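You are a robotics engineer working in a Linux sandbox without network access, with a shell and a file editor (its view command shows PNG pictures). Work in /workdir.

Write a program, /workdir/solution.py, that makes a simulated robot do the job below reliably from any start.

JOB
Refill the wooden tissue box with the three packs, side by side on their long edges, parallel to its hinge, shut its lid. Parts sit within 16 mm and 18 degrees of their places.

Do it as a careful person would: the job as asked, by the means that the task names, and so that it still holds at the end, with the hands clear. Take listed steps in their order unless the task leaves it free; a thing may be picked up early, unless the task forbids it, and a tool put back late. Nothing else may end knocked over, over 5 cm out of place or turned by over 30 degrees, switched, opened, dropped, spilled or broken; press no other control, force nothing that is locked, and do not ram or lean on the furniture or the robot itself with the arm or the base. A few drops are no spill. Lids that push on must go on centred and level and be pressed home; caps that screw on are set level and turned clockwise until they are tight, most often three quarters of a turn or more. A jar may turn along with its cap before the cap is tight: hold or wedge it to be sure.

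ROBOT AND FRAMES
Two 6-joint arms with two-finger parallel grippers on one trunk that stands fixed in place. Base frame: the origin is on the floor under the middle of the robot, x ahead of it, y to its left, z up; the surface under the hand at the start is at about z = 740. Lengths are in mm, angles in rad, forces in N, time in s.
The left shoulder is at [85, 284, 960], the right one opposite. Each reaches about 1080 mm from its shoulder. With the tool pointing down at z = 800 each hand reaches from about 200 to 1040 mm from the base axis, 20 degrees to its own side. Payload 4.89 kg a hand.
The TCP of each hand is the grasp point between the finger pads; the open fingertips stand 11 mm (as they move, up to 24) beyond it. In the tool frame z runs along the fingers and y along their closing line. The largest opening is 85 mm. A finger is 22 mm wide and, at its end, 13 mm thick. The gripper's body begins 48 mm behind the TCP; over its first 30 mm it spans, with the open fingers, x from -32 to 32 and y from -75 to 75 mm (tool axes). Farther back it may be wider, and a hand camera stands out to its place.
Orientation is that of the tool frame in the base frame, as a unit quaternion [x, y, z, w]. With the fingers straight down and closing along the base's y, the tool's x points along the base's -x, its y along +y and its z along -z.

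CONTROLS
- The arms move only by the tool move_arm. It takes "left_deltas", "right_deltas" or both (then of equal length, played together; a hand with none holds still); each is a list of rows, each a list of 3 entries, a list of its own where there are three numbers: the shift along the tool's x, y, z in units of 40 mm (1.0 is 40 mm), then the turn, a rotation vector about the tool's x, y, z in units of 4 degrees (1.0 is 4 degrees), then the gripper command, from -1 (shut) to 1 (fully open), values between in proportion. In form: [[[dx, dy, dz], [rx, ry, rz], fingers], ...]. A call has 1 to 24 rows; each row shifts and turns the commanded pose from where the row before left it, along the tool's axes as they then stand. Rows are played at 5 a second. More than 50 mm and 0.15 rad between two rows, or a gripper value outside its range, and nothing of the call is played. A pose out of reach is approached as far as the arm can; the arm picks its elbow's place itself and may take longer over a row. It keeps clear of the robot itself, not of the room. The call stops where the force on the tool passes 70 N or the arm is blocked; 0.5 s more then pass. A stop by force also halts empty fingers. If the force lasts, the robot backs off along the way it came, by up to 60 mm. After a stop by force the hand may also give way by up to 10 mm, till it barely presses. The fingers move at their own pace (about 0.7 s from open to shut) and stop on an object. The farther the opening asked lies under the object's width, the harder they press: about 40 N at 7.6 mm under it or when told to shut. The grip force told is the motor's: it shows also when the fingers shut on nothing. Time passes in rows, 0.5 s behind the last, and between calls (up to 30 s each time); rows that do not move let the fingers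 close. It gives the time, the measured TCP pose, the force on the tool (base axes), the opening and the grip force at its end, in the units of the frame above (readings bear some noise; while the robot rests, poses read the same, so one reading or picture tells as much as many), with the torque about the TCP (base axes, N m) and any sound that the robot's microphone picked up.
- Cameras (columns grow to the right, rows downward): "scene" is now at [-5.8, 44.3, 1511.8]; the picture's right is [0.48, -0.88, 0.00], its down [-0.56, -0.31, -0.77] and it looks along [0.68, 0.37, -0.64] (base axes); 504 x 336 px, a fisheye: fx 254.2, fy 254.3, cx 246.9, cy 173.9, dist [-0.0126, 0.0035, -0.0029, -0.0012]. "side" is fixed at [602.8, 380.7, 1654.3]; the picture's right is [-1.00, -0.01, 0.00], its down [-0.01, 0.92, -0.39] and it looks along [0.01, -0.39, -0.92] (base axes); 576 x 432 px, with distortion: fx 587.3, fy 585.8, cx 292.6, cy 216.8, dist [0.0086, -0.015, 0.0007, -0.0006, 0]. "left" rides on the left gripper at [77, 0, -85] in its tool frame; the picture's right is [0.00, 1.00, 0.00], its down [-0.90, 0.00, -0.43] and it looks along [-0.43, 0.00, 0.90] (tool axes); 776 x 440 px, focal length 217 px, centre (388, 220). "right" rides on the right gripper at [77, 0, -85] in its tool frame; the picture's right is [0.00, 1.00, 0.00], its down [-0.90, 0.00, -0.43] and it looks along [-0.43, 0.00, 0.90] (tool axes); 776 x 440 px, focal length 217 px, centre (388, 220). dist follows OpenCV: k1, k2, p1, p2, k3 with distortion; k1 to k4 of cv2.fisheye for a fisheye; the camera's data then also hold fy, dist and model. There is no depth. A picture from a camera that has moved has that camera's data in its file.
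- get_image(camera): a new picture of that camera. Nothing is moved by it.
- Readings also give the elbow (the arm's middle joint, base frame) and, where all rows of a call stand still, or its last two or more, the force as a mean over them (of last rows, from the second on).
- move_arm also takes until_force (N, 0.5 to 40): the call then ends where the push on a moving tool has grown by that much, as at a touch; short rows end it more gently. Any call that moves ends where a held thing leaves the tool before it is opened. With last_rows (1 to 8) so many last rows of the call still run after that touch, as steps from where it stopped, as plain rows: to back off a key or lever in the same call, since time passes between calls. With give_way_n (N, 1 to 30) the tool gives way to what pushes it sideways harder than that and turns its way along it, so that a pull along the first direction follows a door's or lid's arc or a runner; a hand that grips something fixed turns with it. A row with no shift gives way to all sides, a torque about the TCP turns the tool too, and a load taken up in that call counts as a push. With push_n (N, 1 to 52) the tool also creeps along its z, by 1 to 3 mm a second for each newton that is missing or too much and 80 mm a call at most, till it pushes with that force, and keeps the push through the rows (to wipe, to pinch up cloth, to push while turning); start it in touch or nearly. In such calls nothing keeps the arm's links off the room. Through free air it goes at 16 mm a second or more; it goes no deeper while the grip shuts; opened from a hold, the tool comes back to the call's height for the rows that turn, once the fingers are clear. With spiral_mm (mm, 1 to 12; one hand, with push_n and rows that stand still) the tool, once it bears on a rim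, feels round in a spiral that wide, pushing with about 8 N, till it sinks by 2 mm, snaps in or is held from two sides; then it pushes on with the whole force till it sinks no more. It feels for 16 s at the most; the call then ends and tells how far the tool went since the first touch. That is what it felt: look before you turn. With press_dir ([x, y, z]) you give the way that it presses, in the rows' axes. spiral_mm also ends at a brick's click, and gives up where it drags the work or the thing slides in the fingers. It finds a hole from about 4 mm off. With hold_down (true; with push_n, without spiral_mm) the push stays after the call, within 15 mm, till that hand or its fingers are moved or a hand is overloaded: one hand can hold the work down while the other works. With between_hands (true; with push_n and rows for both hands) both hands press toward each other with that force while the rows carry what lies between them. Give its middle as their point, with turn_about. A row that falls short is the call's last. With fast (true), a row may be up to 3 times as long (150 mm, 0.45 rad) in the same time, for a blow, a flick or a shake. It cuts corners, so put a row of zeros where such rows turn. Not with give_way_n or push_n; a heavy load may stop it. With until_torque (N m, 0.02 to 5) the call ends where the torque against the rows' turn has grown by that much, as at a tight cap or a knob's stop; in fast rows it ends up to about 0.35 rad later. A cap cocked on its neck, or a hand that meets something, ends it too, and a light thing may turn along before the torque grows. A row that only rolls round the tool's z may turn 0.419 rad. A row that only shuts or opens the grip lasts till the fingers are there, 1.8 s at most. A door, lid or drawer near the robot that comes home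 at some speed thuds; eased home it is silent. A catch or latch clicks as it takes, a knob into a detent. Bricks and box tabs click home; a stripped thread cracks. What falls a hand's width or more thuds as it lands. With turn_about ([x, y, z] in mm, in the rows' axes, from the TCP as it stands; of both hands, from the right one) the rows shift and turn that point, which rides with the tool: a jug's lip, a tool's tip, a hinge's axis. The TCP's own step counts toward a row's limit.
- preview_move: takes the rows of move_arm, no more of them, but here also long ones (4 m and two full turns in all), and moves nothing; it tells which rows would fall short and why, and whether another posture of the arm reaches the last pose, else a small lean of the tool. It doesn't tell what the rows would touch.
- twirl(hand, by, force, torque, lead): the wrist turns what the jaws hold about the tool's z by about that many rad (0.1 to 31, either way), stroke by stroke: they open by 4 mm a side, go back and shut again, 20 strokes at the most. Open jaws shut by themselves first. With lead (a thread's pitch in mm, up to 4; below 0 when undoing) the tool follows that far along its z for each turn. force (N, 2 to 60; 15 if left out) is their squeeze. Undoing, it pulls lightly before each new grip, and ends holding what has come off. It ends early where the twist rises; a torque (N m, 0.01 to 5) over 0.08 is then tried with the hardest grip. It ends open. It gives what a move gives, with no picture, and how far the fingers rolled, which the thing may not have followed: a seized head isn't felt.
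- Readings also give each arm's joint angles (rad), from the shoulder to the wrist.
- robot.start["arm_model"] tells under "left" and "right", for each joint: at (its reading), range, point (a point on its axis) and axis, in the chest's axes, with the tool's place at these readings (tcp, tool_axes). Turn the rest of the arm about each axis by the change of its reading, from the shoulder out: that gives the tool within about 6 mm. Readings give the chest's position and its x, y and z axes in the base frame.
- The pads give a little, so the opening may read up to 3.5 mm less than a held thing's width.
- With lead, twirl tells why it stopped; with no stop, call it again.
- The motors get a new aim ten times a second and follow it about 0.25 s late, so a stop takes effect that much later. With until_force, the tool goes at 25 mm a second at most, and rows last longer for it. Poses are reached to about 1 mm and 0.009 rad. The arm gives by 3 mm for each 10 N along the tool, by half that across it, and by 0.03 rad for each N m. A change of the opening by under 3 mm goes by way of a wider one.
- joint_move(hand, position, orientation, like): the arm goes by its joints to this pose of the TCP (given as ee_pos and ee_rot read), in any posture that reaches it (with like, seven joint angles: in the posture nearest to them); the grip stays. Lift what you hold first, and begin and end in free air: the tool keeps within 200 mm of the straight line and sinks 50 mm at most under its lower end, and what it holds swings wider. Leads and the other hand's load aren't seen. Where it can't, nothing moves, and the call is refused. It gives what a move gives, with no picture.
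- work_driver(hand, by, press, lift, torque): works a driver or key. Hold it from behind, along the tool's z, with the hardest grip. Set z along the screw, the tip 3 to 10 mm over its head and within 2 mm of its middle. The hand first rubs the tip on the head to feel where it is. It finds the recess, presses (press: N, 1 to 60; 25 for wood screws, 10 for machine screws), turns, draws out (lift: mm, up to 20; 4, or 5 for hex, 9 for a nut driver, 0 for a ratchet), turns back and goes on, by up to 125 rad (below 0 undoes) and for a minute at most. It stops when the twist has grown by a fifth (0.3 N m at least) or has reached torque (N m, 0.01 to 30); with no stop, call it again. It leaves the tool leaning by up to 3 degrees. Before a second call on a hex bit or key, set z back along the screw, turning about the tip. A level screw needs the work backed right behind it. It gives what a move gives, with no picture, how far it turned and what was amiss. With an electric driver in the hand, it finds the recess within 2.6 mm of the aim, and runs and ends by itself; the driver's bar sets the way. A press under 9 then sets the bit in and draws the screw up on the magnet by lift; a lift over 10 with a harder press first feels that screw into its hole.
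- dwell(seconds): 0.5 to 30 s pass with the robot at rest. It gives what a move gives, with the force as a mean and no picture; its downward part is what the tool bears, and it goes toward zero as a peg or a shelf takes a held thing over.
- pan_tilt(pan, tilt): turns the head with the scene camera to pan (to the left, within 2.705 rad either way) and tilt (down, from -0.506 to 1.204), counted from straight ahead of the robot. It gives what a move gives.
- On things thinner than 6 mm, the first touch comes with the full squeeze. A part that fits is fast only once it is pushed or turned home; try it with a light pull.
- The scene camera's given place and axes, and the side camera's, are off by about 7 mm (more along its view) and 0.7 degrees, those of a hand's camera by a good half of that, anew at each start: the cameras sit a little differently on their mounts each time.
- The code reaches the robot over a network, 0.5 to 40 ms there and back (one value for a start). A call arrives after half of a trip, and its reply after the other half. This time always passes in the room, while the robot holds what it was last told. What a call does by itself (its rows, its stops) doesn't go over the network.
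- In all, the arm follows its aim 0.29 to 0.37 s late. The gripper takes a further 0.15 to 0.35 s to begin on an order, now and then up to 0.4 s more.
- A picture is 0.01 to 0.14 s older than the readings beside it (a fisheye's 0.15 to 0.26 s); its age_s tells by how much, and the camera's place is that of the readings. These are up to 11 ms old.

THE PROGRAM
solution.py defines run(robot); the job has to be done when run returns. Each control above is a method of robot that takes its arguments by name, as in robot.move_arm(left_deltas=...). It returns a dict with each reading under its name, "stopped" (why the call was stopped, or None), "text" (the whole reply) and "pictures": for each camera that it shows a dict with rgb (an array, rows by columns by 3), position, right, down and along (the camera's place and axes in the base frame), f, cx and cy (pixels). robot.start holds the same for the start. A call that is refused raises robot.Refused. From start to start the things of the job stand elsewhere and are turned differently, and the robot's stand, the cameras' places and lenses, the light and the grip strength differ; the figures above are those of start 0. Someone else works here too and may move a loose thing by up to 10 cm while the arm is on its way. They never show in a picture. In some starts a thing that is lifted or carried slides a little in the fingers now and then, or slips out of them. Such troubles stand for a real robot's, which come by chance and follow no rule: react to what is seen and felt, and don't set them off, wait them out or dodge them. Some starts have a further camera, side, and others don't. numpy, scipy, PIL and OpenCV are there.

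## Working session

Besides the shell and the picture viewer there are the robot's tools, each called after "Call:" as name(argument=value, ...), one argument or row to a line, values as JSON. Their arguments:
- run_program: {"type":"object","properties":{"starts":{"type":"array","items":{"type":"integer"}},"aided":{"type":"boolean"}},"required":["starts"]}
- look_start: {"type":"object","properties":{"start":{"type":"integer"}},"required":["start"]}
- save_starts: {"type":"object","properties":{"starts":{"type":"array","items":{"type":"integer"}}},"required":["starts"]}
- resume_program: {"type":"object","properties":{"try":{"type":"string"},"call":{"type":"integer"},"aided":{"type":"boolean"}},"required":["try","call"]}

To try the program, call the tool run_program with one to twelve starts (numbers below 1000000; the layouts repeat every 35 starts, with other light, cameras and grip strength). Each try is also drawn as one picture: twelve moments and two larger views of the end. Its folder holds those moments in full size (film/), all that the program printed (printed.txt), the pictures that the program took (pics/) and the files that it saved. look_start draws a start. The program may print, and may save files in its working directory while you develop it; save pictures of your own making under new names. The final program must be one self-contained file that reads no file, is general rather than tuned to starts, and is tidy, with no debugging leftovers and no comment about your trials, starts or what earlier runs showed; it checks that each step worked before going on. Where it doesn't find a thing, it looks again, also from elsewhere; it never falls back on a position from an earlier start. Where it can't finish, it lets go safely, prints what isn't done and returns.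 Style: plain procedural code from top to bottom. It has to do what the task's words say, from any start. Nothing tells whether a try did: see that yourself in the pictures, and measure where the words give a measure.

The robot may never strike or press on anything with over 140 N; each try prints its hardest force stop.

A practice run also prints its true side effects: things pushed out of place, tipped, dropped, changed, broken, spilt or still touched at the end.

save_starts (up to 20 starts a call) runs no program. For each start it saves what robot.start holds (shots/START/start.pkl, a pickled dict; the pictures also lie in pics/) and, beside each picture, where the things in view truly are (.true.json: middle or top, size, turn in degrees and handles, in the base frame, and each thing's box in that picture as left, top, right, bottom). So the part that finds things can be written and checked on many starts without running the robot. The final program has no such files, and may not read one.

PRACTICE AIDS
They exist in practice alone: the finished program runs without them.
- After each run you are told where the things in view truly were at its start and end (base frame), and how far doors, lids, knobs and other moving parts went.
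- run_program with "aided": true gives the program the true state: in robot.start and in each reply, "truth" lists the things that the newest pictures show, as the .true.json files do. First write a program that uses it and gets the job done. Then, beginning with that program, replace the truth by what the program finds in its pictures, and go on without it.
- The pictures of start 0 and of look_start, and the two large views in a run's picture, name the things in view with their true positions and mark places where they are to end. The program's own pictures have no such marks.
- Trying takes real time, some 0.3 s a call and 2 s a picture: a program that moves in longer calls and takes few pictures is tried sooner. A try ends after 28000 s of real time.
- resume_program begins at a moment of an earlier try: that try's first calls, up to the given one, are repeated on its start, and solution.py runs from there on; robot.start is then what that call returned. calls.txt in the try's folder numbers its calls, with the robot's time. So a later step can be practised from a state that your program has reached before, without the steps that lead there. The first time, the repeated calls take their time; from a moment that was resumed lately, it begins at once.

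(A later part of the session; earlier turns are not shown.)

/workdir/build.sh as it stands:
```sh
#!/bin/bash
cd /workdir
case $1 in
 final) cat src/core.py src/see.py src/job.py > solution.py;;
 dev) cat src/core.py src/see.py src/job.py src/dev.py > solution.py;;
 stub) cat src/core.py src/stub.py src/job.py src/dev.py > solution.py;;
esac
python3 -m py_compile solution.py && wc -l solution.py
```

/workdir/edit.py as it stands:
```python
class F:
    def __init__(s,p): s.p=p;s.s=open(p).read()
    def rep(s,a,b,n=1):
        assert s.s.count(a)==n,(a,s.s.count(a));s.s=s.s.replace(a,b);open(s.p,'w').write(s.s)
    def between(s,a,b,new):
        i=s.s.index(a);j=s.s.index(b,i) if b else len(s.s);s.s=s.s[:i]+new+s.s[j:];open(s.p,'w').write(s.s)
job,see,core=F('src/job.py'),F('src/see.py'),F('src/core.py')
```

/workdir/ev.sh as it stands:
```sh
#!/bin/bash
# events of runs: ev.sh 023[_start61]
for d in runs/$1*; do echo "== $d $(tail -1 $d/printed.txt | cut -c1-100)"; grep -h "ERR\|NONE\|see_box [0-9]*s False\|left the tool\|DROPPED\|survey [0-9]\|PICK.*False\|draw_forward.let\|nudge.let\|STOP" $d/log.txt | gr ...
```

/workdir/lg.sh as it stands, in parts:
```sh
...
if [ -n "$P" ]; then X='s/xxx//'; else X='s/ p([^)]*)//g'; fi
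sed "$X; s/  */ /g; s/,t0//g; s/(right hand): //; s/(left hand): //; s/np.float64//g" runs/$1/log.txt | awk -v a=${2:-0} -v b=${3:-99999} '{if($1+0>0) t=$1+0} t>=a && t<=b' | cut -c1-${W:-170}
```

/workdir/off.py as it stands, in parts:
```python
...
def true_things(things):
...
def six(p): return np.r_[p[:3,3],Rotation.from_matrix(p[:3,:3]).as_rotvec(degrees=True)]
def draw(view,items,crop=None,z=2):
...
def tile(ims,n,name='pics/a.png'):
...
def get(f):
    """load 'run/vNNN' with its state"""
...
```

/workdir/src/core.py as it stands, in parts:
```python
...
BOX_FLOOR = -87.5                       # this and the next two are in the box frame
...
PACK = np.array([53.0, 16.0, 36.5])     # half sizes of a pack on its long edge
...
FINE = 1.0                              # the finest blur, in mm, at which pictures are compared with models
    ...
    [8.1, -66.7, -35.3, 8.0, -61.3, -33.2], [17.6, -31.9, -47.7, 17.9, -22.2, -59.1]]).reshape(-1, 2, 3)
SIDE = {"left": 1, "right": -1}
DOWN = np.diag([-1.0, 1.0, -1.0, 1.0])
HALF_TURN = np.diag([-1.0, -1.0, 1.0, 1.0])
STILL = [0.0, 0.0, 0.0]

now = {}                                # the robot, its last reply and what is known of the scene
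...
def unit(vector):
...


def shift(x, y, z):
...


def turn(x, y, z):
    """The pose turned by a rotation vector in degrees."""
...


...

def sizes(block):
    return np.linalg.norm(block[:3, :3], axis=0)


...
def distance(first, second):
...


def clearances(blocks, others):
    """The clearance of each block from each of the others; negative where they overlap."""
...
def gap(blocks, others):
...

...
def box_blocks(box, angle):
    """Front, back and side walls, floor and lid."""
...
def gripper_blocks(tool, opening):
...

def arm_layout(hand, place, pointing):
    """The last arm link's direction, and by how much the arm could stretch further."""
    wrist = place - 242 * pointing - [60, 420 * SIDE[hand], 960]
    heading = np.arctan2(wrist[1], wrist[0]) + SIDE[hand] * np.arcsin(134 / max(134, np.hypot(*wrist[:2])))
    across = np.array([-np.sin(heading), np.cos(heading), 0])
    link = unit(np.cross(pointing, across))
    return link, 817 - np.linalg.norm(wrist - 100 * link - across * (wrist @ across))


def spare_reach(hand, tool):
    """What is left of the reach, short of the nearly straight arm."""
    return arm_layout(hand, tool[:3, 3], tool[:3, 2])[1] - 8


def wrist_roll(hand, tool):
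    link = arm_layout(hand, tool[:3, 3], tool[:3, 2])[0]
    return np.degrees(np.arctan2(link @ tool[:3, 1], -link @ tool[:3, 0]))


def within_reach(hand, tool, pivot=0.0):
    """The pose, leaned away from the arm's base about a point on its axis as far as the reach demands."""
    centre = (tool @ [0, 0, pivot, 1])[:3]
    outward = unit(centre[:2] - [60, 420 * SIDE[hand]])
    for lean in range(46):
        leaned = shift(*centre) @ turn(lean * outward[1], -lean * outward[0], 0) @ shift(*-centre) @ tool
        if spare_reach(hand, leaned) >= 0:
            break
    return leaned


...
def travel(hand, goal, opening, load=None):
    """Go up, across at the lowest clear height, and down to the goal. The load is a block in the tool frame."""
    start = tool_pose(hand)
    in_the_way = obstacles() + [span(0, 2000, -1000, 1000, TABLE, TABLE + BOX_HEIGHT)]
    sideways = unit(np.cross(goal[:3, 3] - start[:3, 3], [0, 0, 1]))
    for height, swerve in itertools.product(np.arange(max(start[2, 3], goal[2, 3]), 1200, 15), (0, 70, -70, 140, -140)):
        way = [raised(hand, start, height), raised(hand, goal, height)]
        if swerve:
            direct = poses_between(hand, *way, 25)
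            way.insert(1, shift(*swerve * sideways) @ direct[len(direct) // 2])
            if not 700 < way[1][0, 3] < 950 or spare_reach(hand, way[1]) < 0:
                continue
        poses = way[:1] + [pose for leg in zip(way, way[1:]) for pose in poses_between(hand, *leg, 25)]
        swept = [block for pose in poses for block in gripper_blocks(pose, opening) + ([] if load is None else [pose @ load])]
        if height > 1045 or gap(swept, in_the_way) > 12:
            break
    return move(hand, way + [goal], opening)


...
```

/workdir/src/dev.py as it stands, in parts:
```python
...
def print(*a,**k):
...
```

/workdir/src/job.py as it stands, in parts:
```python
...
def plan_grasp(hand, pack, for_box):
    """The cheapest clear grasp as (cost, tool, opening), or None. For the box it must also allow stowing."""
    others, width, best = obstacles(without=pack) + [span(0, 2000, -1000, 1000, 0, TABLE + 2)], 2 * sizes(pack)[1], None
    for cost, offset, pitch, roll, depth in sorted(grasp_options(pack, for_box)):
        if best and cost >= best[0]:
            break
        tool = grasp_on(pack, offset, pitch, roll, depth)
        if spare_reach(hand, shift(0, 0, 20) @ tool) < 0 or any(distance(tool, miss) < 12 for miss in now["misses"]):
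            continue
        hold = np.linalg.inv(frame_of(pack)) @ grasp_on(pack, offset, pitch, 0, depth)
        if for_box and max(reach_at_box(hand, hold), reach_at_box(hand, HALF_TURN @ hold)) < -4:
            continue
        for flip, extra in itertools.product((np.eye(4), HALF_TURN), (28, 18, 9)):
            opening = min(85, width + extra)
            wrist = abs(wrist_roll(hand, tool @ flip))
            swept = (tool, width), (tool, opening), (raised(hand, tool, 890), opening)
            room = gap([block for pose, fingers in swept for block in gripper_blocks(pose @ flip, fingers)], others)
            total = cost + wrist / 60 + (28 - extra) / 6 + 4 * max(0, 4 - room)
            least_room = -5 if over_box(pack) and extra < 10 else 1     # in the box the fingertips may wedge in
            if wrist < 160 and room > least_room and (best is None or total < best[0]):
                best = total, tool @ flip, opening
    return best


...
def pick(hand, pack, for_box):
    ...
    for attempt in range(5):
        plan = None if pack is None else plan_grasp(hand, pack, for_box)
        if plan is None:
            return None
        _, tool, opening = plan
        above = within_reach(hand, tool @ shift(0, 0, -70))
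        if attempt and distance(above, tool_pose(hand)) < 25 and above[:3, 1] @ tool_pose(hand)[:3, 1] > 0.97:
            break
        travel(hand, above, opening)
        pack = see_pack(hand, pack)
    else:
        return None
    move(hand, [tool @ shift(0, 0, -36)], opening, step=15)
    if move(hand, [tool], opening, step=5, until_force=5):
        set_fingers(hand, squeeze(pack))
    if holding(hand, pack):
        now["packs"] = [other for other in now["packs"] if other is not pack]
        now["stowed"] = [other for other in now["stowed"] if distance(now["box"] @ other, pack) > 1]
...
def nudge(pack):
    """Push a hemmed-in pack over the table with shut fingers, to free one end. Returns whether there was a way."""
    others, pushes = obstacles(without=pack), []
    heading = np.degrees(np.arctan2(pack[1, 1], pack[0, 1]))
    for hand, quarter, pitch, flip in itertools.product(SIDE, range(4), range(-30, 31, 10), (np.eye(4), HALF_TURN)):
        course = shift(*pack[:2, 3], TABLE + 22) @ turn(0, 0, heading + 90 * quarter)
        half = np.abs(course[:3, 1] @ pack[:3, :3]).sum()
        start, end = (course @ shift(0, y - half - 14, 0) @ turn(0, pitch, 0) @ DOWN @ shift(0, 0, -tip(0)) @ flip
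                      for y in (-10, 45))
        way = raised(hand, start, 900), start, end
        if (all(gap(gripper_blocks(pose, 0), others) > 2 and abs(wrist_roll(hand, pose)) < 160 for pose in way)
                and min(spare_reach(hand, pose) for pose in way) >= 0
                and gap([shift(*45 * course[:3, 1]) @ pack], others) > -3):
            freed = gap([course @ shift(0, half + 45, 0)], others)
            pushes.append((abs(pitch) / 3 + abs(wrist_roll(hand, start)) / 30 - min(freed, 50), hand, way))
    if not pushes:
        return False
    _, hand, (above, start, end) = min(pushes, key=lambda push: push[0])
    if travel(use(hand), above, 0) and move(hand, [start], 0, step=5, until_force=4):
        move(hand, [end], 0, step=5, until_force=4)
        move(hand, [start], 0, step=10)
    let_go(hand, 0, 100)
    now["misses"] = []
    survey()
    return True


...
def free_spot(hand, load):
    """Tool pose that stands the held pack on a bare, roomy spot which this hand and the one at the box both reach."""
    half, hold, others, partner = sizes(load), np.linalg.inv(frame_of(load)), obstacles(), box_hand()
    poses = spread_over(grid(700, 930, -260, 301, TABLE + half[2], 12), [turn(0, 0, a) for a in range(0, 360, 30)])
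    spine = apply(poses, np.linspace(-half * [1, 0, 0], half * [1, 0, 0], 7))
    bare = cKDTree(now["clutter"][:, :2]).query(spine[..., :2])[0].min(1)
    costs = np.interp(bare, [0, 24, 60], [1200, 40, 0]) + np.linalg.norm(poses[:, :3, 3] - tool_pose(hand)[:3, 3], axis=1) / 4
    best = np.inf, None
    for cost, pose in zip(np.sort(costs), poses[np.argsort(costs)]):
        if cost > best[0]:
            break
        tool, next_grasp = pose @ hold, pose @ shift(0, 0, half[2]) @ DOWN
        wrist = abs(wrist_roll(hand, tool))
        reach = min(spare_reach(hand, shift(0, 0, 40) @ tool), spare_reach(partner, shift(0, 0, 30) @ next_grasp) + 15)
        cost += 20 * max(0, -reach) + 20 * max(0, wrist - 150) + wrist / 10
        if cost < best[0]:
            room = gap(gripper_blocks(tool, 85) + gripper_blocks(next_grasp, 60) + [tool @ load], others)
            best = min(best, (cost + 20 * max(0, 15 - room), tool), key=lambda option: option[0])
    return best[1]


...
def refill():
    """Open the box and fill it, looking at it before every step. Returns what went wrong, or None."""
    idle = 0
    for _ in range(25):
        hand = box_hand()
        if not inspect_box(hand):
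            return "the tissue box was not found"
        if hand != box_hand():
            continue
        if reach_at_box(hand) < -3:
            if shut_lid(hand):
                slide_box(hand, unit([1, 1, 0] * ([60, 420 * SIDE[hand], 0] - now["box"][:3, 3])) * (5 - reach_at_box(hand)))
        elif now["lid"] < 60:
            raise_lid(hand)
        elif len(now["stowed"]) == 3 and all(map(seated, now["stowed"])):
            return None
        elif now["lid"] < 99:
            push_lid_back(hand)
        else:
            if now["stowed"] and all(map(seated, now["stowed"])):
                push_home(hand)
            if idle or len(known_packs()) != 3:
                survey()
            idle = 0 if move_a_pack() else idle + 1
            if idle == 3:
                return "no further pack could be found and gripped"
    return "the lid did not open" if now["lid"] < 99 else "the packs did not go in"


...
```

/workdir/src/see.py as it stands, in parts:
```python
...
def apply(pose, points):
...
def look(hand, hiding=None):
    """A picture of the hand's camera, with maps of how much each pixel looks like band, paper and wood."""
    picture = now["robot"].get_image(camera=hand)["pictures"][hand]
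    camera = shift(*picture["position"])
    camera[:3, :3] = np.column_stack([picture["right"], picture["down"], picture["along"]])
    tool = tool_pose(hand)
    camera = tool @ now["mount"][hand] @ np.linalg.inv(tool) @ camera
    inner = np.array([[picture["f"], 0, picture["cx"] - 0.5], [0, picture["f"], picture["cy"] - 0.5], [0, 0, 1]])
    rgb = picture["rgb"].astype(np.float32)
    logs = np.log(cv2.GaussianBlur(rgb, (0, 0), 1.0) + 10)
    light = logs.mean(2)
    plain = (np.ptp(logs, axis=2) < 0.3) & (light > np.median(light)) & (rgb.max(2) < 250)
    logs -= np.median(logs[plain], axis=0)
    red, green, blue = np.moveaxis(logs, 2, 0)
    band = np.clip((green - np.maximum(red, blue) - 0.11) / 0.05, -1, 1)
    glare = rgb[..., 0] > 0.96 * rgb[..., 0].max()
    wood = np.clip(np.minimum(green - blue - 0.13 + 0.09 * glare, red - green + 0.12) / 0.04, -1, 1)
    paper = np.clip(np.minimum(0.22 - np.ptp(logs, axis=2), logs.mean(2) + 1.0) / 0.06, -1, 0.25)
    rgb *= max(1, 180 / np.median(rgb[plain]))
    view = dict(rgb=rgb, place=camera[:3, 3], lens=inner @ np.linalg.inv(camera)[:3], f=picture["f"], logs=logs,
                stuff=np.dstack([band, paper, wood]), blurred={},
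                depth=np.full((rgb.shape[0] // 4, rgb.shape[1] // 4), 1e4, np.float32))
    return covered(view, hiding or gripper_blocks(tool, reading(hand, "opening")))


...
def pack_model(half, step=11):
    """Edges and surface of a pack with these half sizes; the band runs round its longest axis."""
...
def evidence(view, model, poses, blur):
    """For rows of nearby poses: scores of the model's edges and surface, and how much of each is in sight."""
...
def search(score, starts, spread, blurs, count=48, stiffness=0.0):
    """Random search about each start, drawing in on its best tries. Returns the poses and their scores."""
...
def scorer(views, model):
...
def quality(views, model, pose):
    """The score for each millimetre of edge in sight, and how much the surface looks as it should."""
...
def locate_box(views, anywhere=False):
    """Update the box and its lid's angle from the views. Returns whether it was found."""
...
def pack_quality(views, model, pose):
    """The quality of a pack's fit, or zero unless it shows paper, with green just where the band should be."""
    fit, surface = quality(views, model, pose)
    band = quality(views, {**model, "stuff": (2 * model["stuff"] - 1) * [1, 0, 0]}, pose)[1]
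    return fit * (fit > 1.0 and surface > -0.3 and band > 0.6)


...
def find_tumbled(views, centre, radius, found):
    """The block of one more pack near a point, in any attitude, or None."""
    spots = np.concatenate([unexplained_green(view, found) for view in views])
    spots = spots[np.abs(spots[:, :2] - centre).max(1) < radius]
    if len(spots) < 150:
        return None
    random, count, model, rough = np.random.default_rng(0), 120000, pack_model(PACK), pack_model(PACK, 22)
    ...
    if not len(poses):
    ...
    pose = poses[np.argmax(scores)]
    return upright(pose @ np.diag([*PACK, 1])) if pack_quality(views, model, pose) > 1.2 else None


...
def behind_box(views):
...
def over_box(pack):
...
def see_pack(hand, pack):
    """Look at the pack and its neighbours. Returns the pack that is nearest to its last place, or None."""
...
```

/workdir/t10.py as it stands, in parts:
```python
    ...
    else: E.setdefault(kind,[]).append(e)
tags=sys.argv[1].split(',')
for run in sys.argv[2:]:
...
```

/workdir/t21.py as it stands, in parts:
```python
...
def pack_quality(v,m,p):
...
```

View /workdir/pics/a.png

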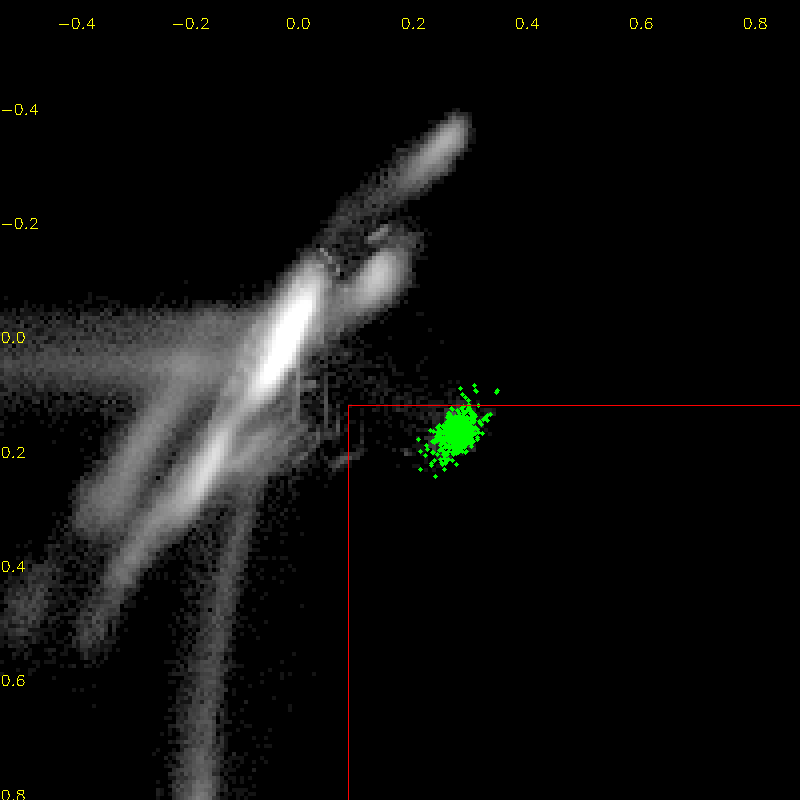

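```bash
cd /workdir && export OMP_NUM_THREADS=1 OPENBLAS_NUM_THREADS=1 && python3 - <<'E'
exec(open('edit.py').read())
see.rep("band = np.clip((green - np.maximum(red, blue) - 0.11) / 0.05, -1, 1)","band = np.clip(np.minimum(1.8 * green - red - 0.8 * blue - 0.26, green - red - 0.05) / 0.1, -1, 1)")
E
python3 t21.py 027_start69/v031 027_start69/v042 027_start69/v032 027_start69/v034 027_start69/v036  2>&1 | cut -c1-150 | sed 's/np.float64//g; s/array//g; s/) *\] \[(.*//'
```

```text
027_start69/v031
   tumbled 3.8s (([   2. ,  -21.6,    3. ,   54. ,    0.1, -170.6]), ([53. , 16. , 36.5]), ([18., 18.,  2.]))
   tumbled 0.0s [ 0. 10. -5.]
   [(3.4), (2.3), (0.7
027_start69/v042
   tumbled 4.4s (([   2.2,  -21.7,    3.1,   53.7,   -0.8, -170.5]), ([53. , 16. , 36.5]), ([18., 18.,  2.]))
   tumbled 0.0s [ 0.  6. -9.]
   [(0.6), (2.1), (1.0
027_start69/v032
   tumbled 3.6s (([   2.1,  -24.4,    6.1,   53.7,    1.9, -168.6]), ([53. , 16. , 36.5]), ([19., 19.,  4.]))
   tumbled 0.0s [  0.   3. -10.]
   [(2.1
027_start69/v034
   tumbled 3.9s (([   3.3,  -21.3,    4.6,   54.2,    2.1, -169.6]), ([53. , 16. , 36.5]), ([20., 20.,  3.]))
   tumbled 0.0s [  0.   4. -10.]
   [(3.1), (13.4
027_start69/v036
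   tumbled 3.6s (([   3.2,  -15.3,    1.5,   53.9,    1.6, -166.4]), ([53. , 16. , 36.5]), ([19., 19.,  4.]))
   tumbled 0.0s [  0.   5. -10.]
   [(3.9), (7.5
```

```bash
cd /workdir && export OMP_NUM_THREADS=1 OPENBLAS_NUM_THREADS=1 && sed -i 's/^tags=sys/_ft=find_tumbled\ndef find_tumbled(*a):\n    t=time.time();r=_ft(*a)\n    if time.time()-t>.3: E.setdefault("tumbled_tried",[]).append([time.time()-t])\n    if r is not None: print(f,"TUMBLED",six(frame_of(r)))\n    return r\ntags=sys/' t10.py && (N=30 timeout 560 python3 t10.py see_box,see_pack,survey 027_start68 027_start72 027_start74 027_start75 027_start76 019_start51 > /tmp/a.txt 2>&1 &  N=30 timeout 560 python3 t10.py see_box,see_pack,survey 027_start69 026_start71 026_start78 019_start52 019_start54 019_start48 > /tmp/b.txt 2>&1; wait); cut -c1-170 /tmp/a.txt /tmp/b.txt
```

```text
027_start72/v013 count 1 0
027_start72/v015 missing 2 0
027_start72/v017 missing 2 0
027_start72/v019 missing 2 0
027_start72/v021 TUMBLED [ 752.5 -212.5  799.2    0.4  -11.8 -174.3]
027_start72/v021 missing 2 0
027_start72/v021 survey [-4.7  1.1 -1.8 -0.7  0. ] [53.  16.  36.5] 0
027_start72/v027 TUMBLED [ 744.4 -225.7  794.    -2.2  -30.2 -173.5]
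027_start72/v027 in [ 8.2  6.3 11.2 -1.4 19.8] [53.  16.  36.5] 0
027_start74/v004 survey [2.1 0.8 3.8 0.3 0. ] [53.  16.  36.5] 0
027_start74/v004 survey [-2.  -0.4  3.8  0.3  0. ] [53.  16.  36.5] 0
027_start74/v004 survey [-0.1  2.1  4.   0.6  0. ] [53.  16.  36.5] 0
027_start74/v008 TUMBLED [751.4 183.8 784.1  -0.7  -0.4 163.9]
027_start74/v008 other [ 2.1  1.8  4.1 -0.1  0.6] [53.  16.  36.5] 0
027_start74/v023 survey [2.3 1.5 4.9 0.  0. ] [53.  36.5 16. ] 90
027_start74/v025 missing 0 2
027_start74/v025 survey True [-1.  -2.5  0.4] 104.0 104.0
027_start75/v026 count 2 1
027_start76/v008 TUMBLED [883.5 -28.3 818.   15.8  22.7  27.6]
027_start76/v008 other [-38.5  46.3  16.1 -15.6  27.4] [53.  16.  36.5] 0
019_start51/v008 other [ 0.5  3.7 -2.3  0.3  0. ] [53.  16.  36.5] 0
019_start51/v008 other [ 0.9 -1.5  3.5 -0.6  0. ] [53.  16.  36.5] 0
survey 25 mean [-0.5  0.4  1.3 -0.   0. ] sd [1.1 0.8 0.8 0.6 0. ] max [2.1 2.4 3.  1.3 0. ]
surveyFalse 6 mean [ 0.9 -0.8 -0.1] sd [0.8 1.2 0.3] max [2.2 2.5 0.5]
see_boxFalse 15 mean [0.2 0.7 0.1] sd [0.5 0.5 0.4] max [1.1 1.8 0.6]
see_boxTrue 60 mean [0.1 0.5 0. ] sd [0.8 0.4 0.3] max [1.4 1.3 0.7]
pack 20 mean [ 0.4  0.  -0.3  0.2  0. ] sd [0.6 0.6 0.9 0.4 0. ] max [1.7 1.3 1.9 1.  0. ]
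in 58 mean [ 0.  -0.6  0.   0.   0. ] sd [0.7 0.8 0.  0.4 0. ] max [1.4 2.  0.  1.6 0. ]
other 7 mean [ 0.7 -0.6 -1.2 -0.1  0. ] sd [0.9 1.7 0.8 0.6 0. ] max [2.5 2.4 2.3 1.3 0. ]
tumbled_tried 11 mean [7.5] sd [3.2] max [13.4]
surveyTrue 8 mean [0.4 0.7 0.1] sd [0.8 1.  0.4] max [1.4 2.  0.8]
027_start69/v004 missing 2 0
027_start69/v014 survey [1.9 0.7 4.2 1.5 0. ] [53.  16.  36.5] 0
019_start52/v014 other [ 2.5 -3.5 -2.1 -0.4  0. ] [53.  16.  36.5] 0
019_start54/v008 TUMBLED [805.1  98.7 782.3  -0.4   1.4  11.9]
survey 25 mean [ 0.3  0.9  1.6 -0.2  0. ] sd [1.2 0.8 1.  0.7 0. ] max [2.3 2.3 3.2 2.1 0. ]
surveyFalse 7 mean [ 0.9 -0.5  0. ] sd [1.1 0.7 0.3] max [2.3 1.7 0.4]
see_boxFalse 19 mean [-0.2 -0.4 -0.2] sd [0.9 0.5 0.2] max [1.9 1.2 0.7]
see_boxTrue 50 mean [-0.1 -0.6 -0.1] sd [1.1 0.6 0.4] max [2.2 1.9 0.8]
other 11 mean [ 0.2 -0.7 -0.7  0.1  0.1] sd [1.9 1.3 1.6 0.7 0.4] max [3.4 2.7 3.  1.9 1.4]
pack 20 mean [ 0.3  0.  -0.4 -0.   0. ] sd [0.9 0.6 0.8 0.5 0. ] max [2.4 1.4 2.1 1.4 0. ]
surveyTrue 2 mean [ 1.4 -0.5 -0.1] sd [0.1 0.3 0.1] max [1.5 0.8 0.2]
tumbled_tried 4 mean [8.5] sd [2.3] max [10.5]
in 39 mean [-0.1 -0.5  0.   0.2  0. ] sd [0.8 0.8 0.  0.7 0. ] max [1.6 1.7 0.  2.3 0. ]
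```

```bash
cd /workdir && export OMP_NUM_THREADS=1 OPENBLAS_NUM_THREADS=1 && cat > t24.py <<'E'
exec(open('off.py').read())
ims=[];m=pack_model(PACK)
for f in sys.argv[1:]:
    d=get(f);h=d['hand'];box,lid,T=true_things(d['truth']);v=look(h);locate_box([v]);V=behind_box([v]);items=[]
    for t in T:
        p0=shift(*t['centre'])@turn(0,0,t['yaw'])
        if not over_box(p0): continue
        (p,),(sc,)=search(scorer(V,m),p0[None],[1,1,0,0,0,1],[1.4,1,1,1],60);items.append((m,p,(0,0,255)))
        print(f,round(sc),six(np.linalg.inv(now['box'])@p)[[0,1,5]],'q %.2f %.2f'%quality(V,m,p),'band %.2f'%quality(V,{**m,'stuff':(2*m['stuff']-1)*[1,0,0]},p)[1],[round(x.item()) for x in evidence(V[0],m,p[None,None],FINE)])
    v['rgb']=v['rgb'].clip(0,255);ims.append(draw(v,items,(288,468,90,270),3))
tile(ims,3)
E
python3 t24.py 027_start72/v013 027_start72/v027 027_start75/v026
```

```text
027_start72/v013 477 [-1.2 42.1 -0.1] q 0.95 -0.05 band 0.86 [484, -7, 439, 412]
027_start72/v027 333 [-1.3 41.3  0.7] q 0.92 -0.03 band 0.78 [326, 7, 304, 275]
027_start72/v027 862 [  0.3 -19.4   0.9] q 2.23 0.29 band 0.89 [765, 98, 326, 269]
027_start75/v026 231 [-0.5 41.3 -0.9] q 1.08 -0.05 band 0.58 [223, 8, 154, 121]
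027_start75/v026 823 [  4.  -27.7 177.7] q 2.32 0.32 band 0.88 [731, 92, 295, 226]
```

View /workdir/pics/a.png

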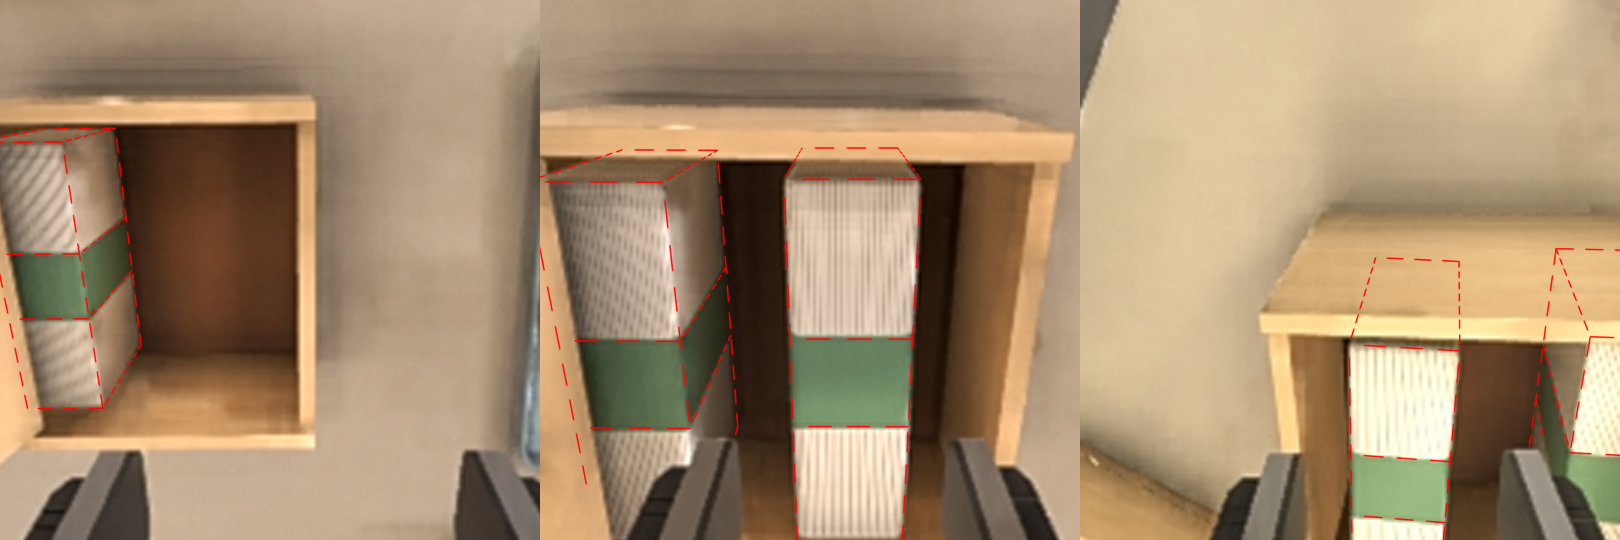

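```bash
cd /workdir && export OMP_NUM_THREADS=1 OPENBLAS_NUM_THREADS=1 && python3 - <<'E'
exec(open('edit.py').read())
see.rep('''    return fit * (fit > 1.0 and surface > -0.3 and band > 0.6)''','''    in_shade = distance(pose, now["box"] @ shift(0, 38, BOX_FLOOR + PACK[2])) < 15      # at the back, under the lid
    return fit * (fit > 1.0 - 0.45 * in_shade and surface > -0.3 - 0.2 * in_shade and band > 0.6 - 0.2 * in_shade)''')
see.rep("if pack_quality(views, model, pose) > 1.2 else None","if pack_quality(views, model, pose) > 1.4 else None")
E
(N=45 timeout 560 python3 t10.py see_box,see_pack 027_start68 027_start72 027_start74 027_start75 027_start76 > /tmp/a.txt 2>&1 &  N=30 timeout 560 python3 t10.py see_box,see_pack 027_start69 026_start71 026_start78 025_start60 025_start62 025_start66 025_start68 > /tmp/b.txt 2>&1; wait); grep -v " mean " /tmp/a.txt /tmp/b.txt | cut -c11-170; python3 t21.py 027_start76/v008 | cut -c1-250 | sed 's/np.float64//g; s/array//g'
```

```text
:027_start74/v032 in [0.6 7.1 0.  0.9 0. ] [53.  16.  36.5] 0
:025_start66/v020 TUMBLED [944.1  28.4 773.9  -0.9   0.6 126.4]
:025_start66/v020 other [-4.5 -1.7 -2.2 -0.6  0.8] [53.  16.  36.5] 0
027_start76/v008
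   tumbled 9.0s [12. 12.  3.]
   [(1.0), (0.9), (1.5)] [(([-137.9,  177.3,  -52. ]), 0), (([-58.8, 226.1, -52. ]), 0), (([136. , 156.1, -56. ]), 0)]
```

```bash
cd /workdir && ./build.sh dev && cat src/x_drop.py >> solution.py
```

```text
1336 solution.py
```

Call:
run_program(
  starts=[69,74,77,79,80,81],
  aided=true,
)

```text
start 69: the program ran to its end; ended at 372 s after 140 calls; force stops 0; side effects: none; picture: runs/028_start69/film.png
truly, at the start (base frame, mm): wooden tissue box middle [788.0, -216.0, 786.0], turned -157.0 degrees; tissue pack middle [739.0, -70.0, 776.0], turned 160.0 degrees; tissue pack middle [786.0, 64.0, 780.0], turned -93.0 degrees; tissue pack middle [974.0, 1.0, 776.0], turned -51.0 degrees; tissue box lid middle [787.0, -212.0, 829.0], turned to -0.0 degrees (shut 0.0, open 104.0); yellow dish cloth middle [846.0, -514.0, 762.0]; blue stock tray middle [786.0, 64.0, 748.0], turned -93.0 degrees
truly, at the end (base frame, mm): wooden tissue box middle [786.0, -223.0, 786.0], turned -156.0 degrees; tissue pack middle [802.0, -259.0, 781.0], turned -156.0 degrees; tissue pack middle [788.0, -227.0, 781.0], turned -156.0 degrees; tissue pack middle [770.0, -192.0, 781.0], turned 24.0 degrees; red checked tea towel middle [790.0, 438.0, 759.0]; yellow dish cloth middle [846.0, -514.0, 762.0]; bamboo linen crate middle [850.0, -540.0, 765.0], turned -90.0 degrees
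truly, parts that move: tissue box lid turns from 0 (shut) to 104 (open) degrees: -0 at the start, -0 to 104 on the way, -0 at the end
Done: the three packs are in the box and its lid is shut.

start 74: the program ran to its end; ended at 227 s after 87 calls; force stops 0; side effects: none; picture: runs/028_start74/film.png
truly, at the start (base frame, mm): wooden tissue box middle [736.0, -198.0, 786.0], turned -75.0 degrees; tissue pack middle [666.0, 145.0, 780.0], turned -82.0 degrees; tissue pack middle [754.0, 185.0, 780.0], turned -16.0 degrees; tissue pack middle [724.0, 27.0, 776.0], turned -5.0 degrees; tissue box lid middle [732.0, -199.0, 829.0], turned to -0.0 degrees (shut 0.0, open 104.0); blue stock tray middle [731.0, 154.0, 748.0], turned -82.0 degrees; red checked tea towel middle [740.0, 488.0, 759.0]; yellow dish cloth middle [796.0, -464.0, 762.0]
truly, at the end (base frame, mm): wooden tissue box middle [747.0, -194.0, 786.0], turned -75.0 degrees; tissue pack middle [750.0, -192.0, 781.0], turned 106.0 degrees; tissue pack middle [708.0, -208.0, 781.0], turned -76.0 degrees; tissue pack middle [782.0, -185.0, 781.0], turned -74.0 degrees; red checked tea towel middle [740.0, 488.0, 759.0]; yellow dish cloth middle [796.0, -464.0, 762.0]; bamboo linen crate middle [800.0, -490.0, 765.0], turned -90.0 degrees; tissue box lid middle [742.0, -195.0, 829.0], turned to -0.0 degrees (shut 0.0, open 104.0)
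truly, parts that move: tissue box lid turns from 0 (shut) to 104 (open) degrees: -0 at the start, -0 to 104 on the way, -0 at the end
Done: the three packs are in the box and its lid is shut.

start 77: the program ran to its end; ended at 391 s after 133 calls; force stops 0; side effects: none; picture: runs/028_start77/film.png
truly, at the start (base frame, mm): wooden tissue box middle [794.0, -200.0, 786.0], turned 143.0 degrees; tissue pack middle [727.0, 153.0, 780.0], turned -96.0 degrees; tissue pack middle [759.0, -32.0, 776.0], turned 169.0 degrees; tissue pack middle [942.0, 81.0, 776.0], turned -83.0 degrees; blue stock tray middle [792.0, 147.0, 748.0], turned -96.0 degrees; tissue box lid middle [797.0, -197.0, 829.0], turned to -0.0 degrees (shut 0.0, open 104.0); red checked tea towel middle [790.0, 488.0, 759.0]
truly, at the end (base frame, mm): wooden tissue box middle [794.0, -202.0, 786.0], turned 144.0 degrees; tissue pack middle [791.0, -206.0, 781.0], turned 143.0 degrees; tissue pack middle [769.0, -233.0, 781.0], turned 143.0 degrees; tissue pack middle [812.0, -174.0, 781.0], turned -35.0 degrees; red checked tea towel middle [790.0, 488.0, 759.0]; yellow dish cloth middle [846.0, -464.0, 762.0]; bamboo linen crate middle [850.0, -490.0, 765.0], turned -90.0 degrees
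truly, parts that move: tissue box lid turns from 0 (shut) to 104 (open) degrees: -0 at the start, -0 to 104 on the way, -0 at the end
Done: the three packs are in the box and its lid is shut.

start 79: the program ran to its end; ended at 795 s after 282 calls; force stops 0; side effects: none; picture: runs/028_start79/film.png
truly, at the start (base frame, mm): wooden tissue box middle [797.0, -124.0, 786.0], turned 135.0 degrees; tissue pack middle [715.0, 207.0, 780.0], turned -81.0 degrees; tissue pack middle [780.0, 218.0, 780.0], turned -81.0 degrees; tissue pack middle [922.0, 61.0, 776.0], turned 48.0 degrees; blue stock tray middle [780.0, 218.0, 748.0], turned -81.0 degrees; red checked tea towel middle [740.0, 538.0, 759.0]; tissue box lid middle [800.0, -121.0, 829.0], turned to -0.0 degrees (shut 0.0, open 104.0); pale divider middle [953.0, 410.0, 774.0], turned -90.0 degrees; dark end board middle [985.0, 410.0, 782.0], turned -90.0 degrees
truly, at the end (base frame, mm): wooden tissue box middle [764.0, -140.0, 786.0], turned 126.0 degrees; tissue pack middle [730.0, -164.0, 781.0], turned 126.0 degrees; tissue pack middle [757.0, -145.0, 781.0], turned -53.0 degrees; tissue pack middle [790.0, -121.0, 781.0], turned -56.0 degrees; red checked tea towel middle [740.0, 538.0, 759.0]; yellow dish cloth middle [796.0, -414.0, 762.0]; bamboo linen crate middle [800.0, -440.0, 765.0], turned -90.0 degrees
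truly, parts that move: tissue box lid turns from 0 (shut) to 104 (open) degrees: -0 at the start, -0 to 104 on the way, -0 at the end
Done: the three packs are in the box and its lid is shut.

start 80: the program ran to its end; ended at 523 s after 158 calls; force stops 0; side effects: none; picture: runs/028_start80/film.png
truly, at the start (base frame, mm): wooden tissue box middle [709.0, -169.0, 786.0], turned -23.0 degrees; tissue pack middle [675.0, 131.0, 780.0], turned -104.0 degrees; tissue pack middle [772.0, -52.0, 776.0], turned 176.0 degrees; tissue pack middle [953.0, 2.0, 776.0], turned 87.0 degrees; tissue box lid middle [707.0, -173.0, 829.0], turned to -0.0 degrees (shut 0.0, open 104.0); red checked tea towel middle [740.0, 438.0, 759.0]; blue stock tray middle [740.0, 115.0, 748.0], turned -104.0 degrees; yellow dish cloth middle [796.0, -514.0, 762.0]; bamboo linen crate middle [800.0, -540.0, 765.0], turned -90.0 degrees; pale divider middle [953.0, 310.0, 774.0], turned -90.0 degrees
truly, at the end (base frame, mm): wooden tissue box middle [711.0, -161.0, 786.0], turned -23.0 degrees; tissue pack middle [726.0, -124.0, 781.0], turned 157.0 degrees; tissue pack middle [715.0, -161.0, 781.0], turned 158.0 degrees; tissue pack middle [693.0, -195.0, 781.0], turned -21.0 degrees; red checked tea towel middle [740.0, 438.0, 759.0]; yellow dish cloth middle [796.0, -514.0, 762.0]; bamboo linen crate middle [800.0, -540.0, 765.0], turned -90.0 degrees; tissue box lid middle [709.0, -165.0, 829.0], turned to -0.0 degrees (shut 0.0, open 104.0)
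truly, parts that move: tissue box lid turns from 0 (shut) to 104 (open) degrees: -0 at the start, -0 to 104 on the way, -0 at the end
Done: the three packs are in the box and its lid is shut.

start 81: the program ran to its end; ended at 376 s after 134 calls; force stops 0; side effects: none; picture: runs/028_start81/film.png
truly, at the start (base frame, mm): wooden tissue box middle [771.0, -226.0, 786.0], turned -38.0 degrees; tissue pack middle [601.0, 77.0, 776.0], turned -67.0 degrees; tissue pack middle [769.0, 76.0, 780.0], turned -78.0 degrees; tissue pack middle [834.0, 91.0, 780.0], turned -78.0 degrees; tissue box lid middle [768.0, -229.0, 829.0], turned to -0.0 degrees (shut 0.0, open 104.0); yellow dish cloth middle [796.0, -514.0, 762.0]; blue stock tray middle [769.0, 76.0, 748.0], turned -78.0 degrees; bamboo linen crate middle [800.0, -540.0, 765.0], turned -90.0 degrees
truly, at the end (base frame, mm): wooden tissue box middle [776.0, -217.0, 786.0], turned -36.0 degrees; tissue pack middle [799.0, -185.0, 781.0], turned 143.0 degrees; tissue pack middle [777.0, -214.0, 781.0], turned 144.0 degrees; tissue pack middle [753.0, -247.0, 781.0], turned 143.0 degrees; red checked tea towel middle [740.0, 438.0, 759.0]; yellow dish cloth middle [796.0, -514.0, 762.0]; bamboo linen crate middle [800.0, -540.0, 765.0], turned -90.0 degrees; tissue box lid middle [773.0, -221.0, 829.0], turned to -0.0 degrees (shut 0.0, open 104.0)
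truly, parts that move: tissue box lid turns from 0 (shut) to 104 (open) degrees: -0 at the start, -0 to 104 on the way, -0 at the end
Done: the three packs are in the box and its lid is shut.
```

```bash
cd /workdir && H=16 W=170 ./ev.sh 028_start79;  for s in 69 77 80 81; do H=7 W=120 ./ev.sh 028_start$s; done; echo; awk '{match($0,/box\([^)]*\)/); b=substr($0,RSTART,RLENGTH); if(RSTART>0 && b!=p){print $1,$3,b; p=b}}' runs/028_start79/log.txt | head -40 | cut -c1-70 | paste - - 
```

```text
== runs/028_start79 Done: the three packs are in the box and its lid is shut.
 DROPPED in(1,40,781,1) p(780,208,780,-45) p(922,61,776,48)
 v18 survey 8s True (798,-124,832,-4) lid 104.0 in (0,40,-51,0,h73) e0.6 loose (780,208,782,-45,h73) (922,61,778,48,h73)
 DROPPED in(1,40,781,1) p(818,218,760,-16,t90) p(922,61,776,48)
 v23 survey 8s True (798,-124,832,-4) lid 104.0 in (0,40,-51,0,h73) e0.4 loose (818,218,761,-16,h32) (922,61,778,47,h73)
 DROPPED in(1,40,781,1) p(818,218,760,-16,t90) p(972,19,756,49,t90)
 v27 survey 8s True (798,-124,832,-4) lid 104.0 in (1,40,-51,1,h73) e0.6 loose (818,218,761,-17,h32) (971,19,757,48,h32)
 PICK right (818,218,761,-17,h32) False
 v28 see_pack 9s (825,216,758,-16,h32) e7.4 ERR all (825,216,758,-16,h32) (971,19,757,48,h32)
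 345.3 r lower_onto [780 61 823] e9.5 o72.7/30.6 F2.0 in(1,40,781,1) STOP
 PICK right (785,52,791,30,h106) False
 396.6 r lower_onto [725 79 803] e12.2 o32.1/30.4 F0.5 in(1,40,781,1) STOP
 PICK right (971,19,757,48,h32) False
 466.1 r pick.travel [923 -41 870] e47.1 o84.8/0.1 F1.1 in(2,40,781,0) in(2,6,781,0) STOP row 3 (right hand): the arm was blocked (forearm on somethi 
 470.9 r pick.travel [922 -41 871] e51.8 o84.8/0.0 F1.1 in(1,40,781,0) in(2,6,781,0) STOP row 6 (right hand): the arm was blocked (forearm on somethi 
 475.5 r pick.travel [923 -41 871] e51.4 o84.8/0.1 F0.4 in(1,40,781,0) in(2,6,781,0) STOP row 6 (right hand): the arm was blocked (forearm on somethi 
 479.9 r pick.travel [922 -41 870] e50.5 o84.8/0.1 F1.1 in(1,40,781,0) in(2,6,781,0) STOP row 6 (right hand): the arm was blocked (forearm on somethi 
== runs/028_start69 Done: the three packs are in the box and its lid is shut.
 DROPPED in(1,-20,782,0) p(786,64,780,-93) p(974,1,776,-51)
 95.7 r stow [ 780 -202 839] e19.9 o32.1/25.3 F1.3 in(1,-10,783,0,t3) STOP
 DROPPED in(1,40,781,0) p(784,-92,776,-135) p(974,1,776,-51)
 v20 survey 14s True (788,-215,832,2) lid 104.0 in (0,40,-51,-0,h73) e1.8 loose (782,-91,779,46,h73) (972,1,779,-50,h73)
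 DROPPED in(0,39,781,0) in(1,-19,838,-1,t33) p(974,1,776,-51)
 232.8 r stow [ 807 -184 856] e20.5 o32.1/30.5 F0.9 in(0,40,781,0) in(2,-18,838,-1,t34) STOP
== runs/028_start77 Done: the three packs are in the box and its lid is shut.
 DROPPED p(727,153,780,-96) in(-1,-21,781,0) p(942,81,776,-83)
 DROPPED in(-0,-20,781,2) in(1,39,781,-1) p(942,81,776,-83)
== runs/028_start80 Done: the three packs are in the box and its lid is shut.
 DROPPED in(-0,-20,781,0) p(772,-52,776,176) p(953,2,776,87)
 DROPPED in(-1,-18,781,0) p(772,-52,776,176) p(953,2,776,87)
 DROPPED in(-0,-20,781,-1) p(772,-52,776,176) p(953,2,776,87)
 288.2 r pick [ 702 -185 918] e0.9 o22.7/0.0 F1.0 in(-1,-19,781,-1) SLIP
== runs/028_start81 Done: the three packs are in the box and its lid is shut.
 DROPPED p(654,-63,784,-121,t9) p(769,76,780,-78) p(834,91,780,-78)
 v12 survey 11s True (770,-225,832,-3) lid 104.0 in e1.2 loose (833,91,781,-78,h73) (769,76,781,-78,h73) (653,-64,787,60
 DROPPED in(-1,-19,781,0) p(769,76,780,-78) p(834,91,780,-78)
 DROPPED in(-1,-2,783,0,t4) p(769,76,780,-78) p(834,91,780,-78)

4.2 survey.travel box(797,-124,786,135,t0)	38.7 pinch_lightly.set_fingers box(797,-125,786,136,t0)
44.5 pinch_lightly.set_fingers box(796,-125,786,136,t0)	47.1 raise_lid box(798,-126,786,137,t0)
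48.4 raise_lid box(798,-125,786,137,t0)	52.2 raise_lid box(798,-124,786,137,t0)
56.2 raise_lid box(797,-125,786,136,t0)	59.2 raise_lid box(797,-126,786,136,t0)
112.5 let_go.set_fingers box(798,-124,786,136,t0)	466.1 pick.travel box(799,-125,786,137,t0)
470.9 pick.travel box(800,-125,786,137,t0)	475.5 pick.travel box(801,-125,786,137,t0)
479.9 pick.travel box(802,-125,786,137,t0)	491.8 approach_box.travel box(803,-125,786,137,t0)
503.5 pick.travel box(804,-125,786,137,t0)	508.5 pick.travel box(806,-125,786,137,t0)
512.6 pick.travel box(807,-125,786,137,t0)	516.7 pick.travel box(808,-125,786,137,t0)
520.9 pick.travel box(809,-125,786,137,t0)	543.5 pick box(805,-128,788,137,t2)
546.2 pick box(803,-126,786,139,t0)	619.4 pick.travel box(789,-141,794,129,t8)
622.6 pick box(774,-136,786,127,t0)	625.3 pick box(772,-135,786,126,t0)
627.6 pick.set_fingers box(772,-134,786,125,t0)	670.4 push_lid_back box(770,-135,787,125,t1)
671.9 push_lid_back box(771,-135,786,125,t0)	778.7 lower_lid box(764,-140,786,126,t0)
```

```bash
cd /workdir && export OMP_NUM_THREADS=1 OPENBLAS_NUM_THREADS=1 && grep -n "420" src/core.py src/job.py src/see.py && python3 - <<'E'
exec(open('edit.py').read())
core.rep('''SIDE = {"left": 1, "right": -1}
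''','''SIDE = {"left": 1, "right": -1}
ARM_BASE = {hand: np.array([60, 420 * side, 960]) for hand, side in SIDE.items()}
UPPER_ARM, FOREARM, WRIST_LINK, WRIST_TO_TCP = 425, 392, 100, 242
''')
core.between('def arm_layout(', 'def wrist_roll(', '''def arm_layout(hand, place, pointing):
    """The direction of the wrist's link, and the way from the arm's base to the end of the forearm."""
    wrist = place - WRIST_TO_TCP * pointing - ARM_BASE[hand]
    heading = np.arctan2(wrist[1], wrist[0]) + SIDE[hand] * np.arcsin(134 / max(134, np.hypot(*wrist[:2])))
    across = np.array([-np.sin(heading), np.cos(heading), 0])
    link = unit(np.cross(pointing, across))
    return link, wrist - WRIST_LINK * link - across * (wrist @ across)


def spare_reach(hand, tool):
    """What is left of the reach, short of the nearly straight arm."""
    return UPPER_ARM + FOREARM - 8 - np.linalg.norm(arm_layout(hand, tool[:3, 3], tool[:3, 2])[1])


def limb_blocks(hand, tool, opening):
    """Gripper, wrist and forearm."""
    link, end = arm_layout(hand, tool[:3, 3], tool[:3, 2])
    bend = np.arccos(min(1, (end @ end + FOREARM ** 2 - UPPER_ARM ** 2) / (2 * FOREARM * np.linalg.norm(end))))
    elbow = end - FOREARM * Rotation.from_rotvec(bend * unit(np.cross([0, 0, 1], end))).apply(unit(end))
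    wrist = (tool @ [0, 0, -WRIST_TO_TCP, 1])[:3]
    joints = wrist, wrist - WRIST_LINK * link, ARM_BASE[hand] + end, ARM_BASE[hand] + elbow
    return gripper_blocks(tool, opening) + [bar(a, b, 46) for a, b in zip(joints, joints[1:])]


''')
core.rep('''def sizes(block):''','''def bar(start, end, radius):
    along = unit(end - start)
    level = unit(np.cross([0, 0, 1], along))
    block = shift(*(start + end) / 2)
    block[:3, :3] = np.column_stack([(end - start) / 2, np.zeros((3, 2))]) + radius * np.column_stack([along, level, np.cross(along, level)])
    return block


def sizes(block):''')
core.rep("block[:3, :3] = np.column_stack([(end - start) / 2, np.zeros((3, 2))]) + radius * np.column_stack([along, level, np.cross(along, level)])",
"block[:3, :3] = np.column_stack([(end - start) / 2 + radius * along, radius * level, radius * np.cross(along, level)])")
core.rep("unit(centre[:2] - [60, 420 * SIDE[hand]])","unit(centre[:2] - ARM_BASE[hand][:2])")
core.rep("swept = [block for pose in poses for block in gripper_blocks(pose, opening) + ([] if load is None else [pose @ load])]",
"swept = [block for pose in poses for block in limb_blocks(hand, pose, opening)]\n        swept += [] if load is None else [pose @ load for pose in poses]")
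job.rep("([60, 420 * SIDE[hand], 0] - now[\"box\"][:3, 3])","(ARM_BASE[hand] - now[\"box\"][:3, 3])")
job.rep("for block in gripper_blocks(pose @ flip, fingers)], others)","for block in limb_blocks(hand, pose @ flip, fingers)], others)")
job.rep("gap(gripper_blocks(pose, 0), others) > 2","gap(limb_blocks(hand, pose, 0), others) > 2")
job.rep("room = gap(gripper_blocks(tool, 85) + gripper_blocks(next_grasp, 60)","room = gap(limb_blocks(hand, tool, 85) + gripper_blocks(next_grasp, 60)")
job.rep('''        travel(hand, above, opening)
        pack = see_pack''','''        if not travel(hand, above, opening):
            now["misses"].append(tool)
        pack = see_pack''')
E
./build.sh final; python3 - <<'E'
from solution import *
import glob,pickle
b=limb_blocks('right',shift(593,-183.6,1033.9)@DOWN,85)[-1];print('elbow',(b@[1-46/sizes(b)[0],0,0,1])[:3],'true 145.5 -397.7 1377.6')
# clearance of arm links at logged views
for run in ['028_start79']:
  for f in sorted(glob.glob(f'runs/{run}/v*see_pack.pkl')):
    d=pickle.load(open(f,'rb'));now.update(d['state'])
    print(f[-17:-13],d['hand'][0],np.round(d['tool'][:3,3]),round(np.degrees(np.arccos(-d['tool'][2,2]))),np.round(clearances(limb_blocks(d['hand'],d['tool'],85)[-3:],box_blocks(now['box'],104)).min(1)),end=' | ')
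out=[]
for f in glob.glob('runs/01[89]*/v*see_[pl]*.pkl')+glob.glob('runs/02[6-8]*/v*see_[pl]*.pkl'):
    if 'start79' in f: continue
    d=pickle.load(open(f,'rb'));now.update(d['state']);t=d['tool']@shift(0,0,70*('pack' in f))
    out.append((gap(limb_blocks(d['hand'],t,85)[-3:],box_blocks(now['box'],104)),f[5:25]))
print();print([(round(a),b) for a,b in sorted(out)[:8]])
E
```

```text
src/core.py:144:    wrist = place - 242 * pointing - [60, 420 * SIDE[hand], 960]
src/core.py:164:    outward = unit(centre[:2] - [60, 420 * SIDE[hand]])
src/job.py:460:                slide_box(hand, unit([1, 1, 0] * ([60, 420 * SIDE[hand], 0] - now["box"][:3, 3])) * (5 - reach_at_box(hand)))
1290 solution.py
elbow [ 146.8678438  -403.69243918 1375.70787961] true 145.5 -397.7 1377.6
v008 r [716. 208. 889.] 2 [237. 139. 134.] | v014 l [783. 213. 888.] 6 [255. 253. 331.] | v019 l [785. 206. 887.] 6 [265. 258. 315.] | v024 l [912.  61. 886.] 9 [214. 215. 247.] | v028 r [739. 242. 824.] 42 [336. 197. 197.] | v031 r [720.  16. 895.] 42 [127. 110. 109.] | v034 r [771.  54. 885.] 1 [140. 140. 142.] | v039 r [923. -41. 870.] 37 [ 6. 23. 21.] | v040 r [922. -41. 871.] 37 [ 6. 23. 23.] | v041 r [923. -41. 871.] 37 [ 7. 24. 23.] | v042 r [922. -41. 870.] 37 [ 6. 23. 23.] | v043 r [924. -40. 860.] 37 [-5. 12. 19.] | v045 r [921. -44. 866.] 37 [ 5. 22. 28.] | v046 r [921. -41. 869.] 37 [ 5. 22. 27.] | v047 r [921. -40. 868.] 37 [ 4. 21. 27.] | v048 r [920. -40. 868.] 37 [ 4. 21. 26.] | v049 r [921. -42. 868.] 37 [ 4. 21. 28.] | v051 r [927. -36. 830.] 30 [-5. 10.  2.] | v056 r [944. -14. 816.] 42 [-36. -43.  23.] | v061 r [845.  14. 900.] 42 [134. 116. 115.] | v064 r [773.  50. 882.] 0 [137. 137. 143.] | 
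[(17, '018_start45/v018_see'), (27, '019_start48/v021_see'), (34, '026_start78/v019_see'), (38, '027_start75/v014_see'), (40, '028_start80/v036_see'), (41, '027_start76/v034_see'), (41, '018_start40/v013_see'), (42, '018_start41/v018_see')]
```

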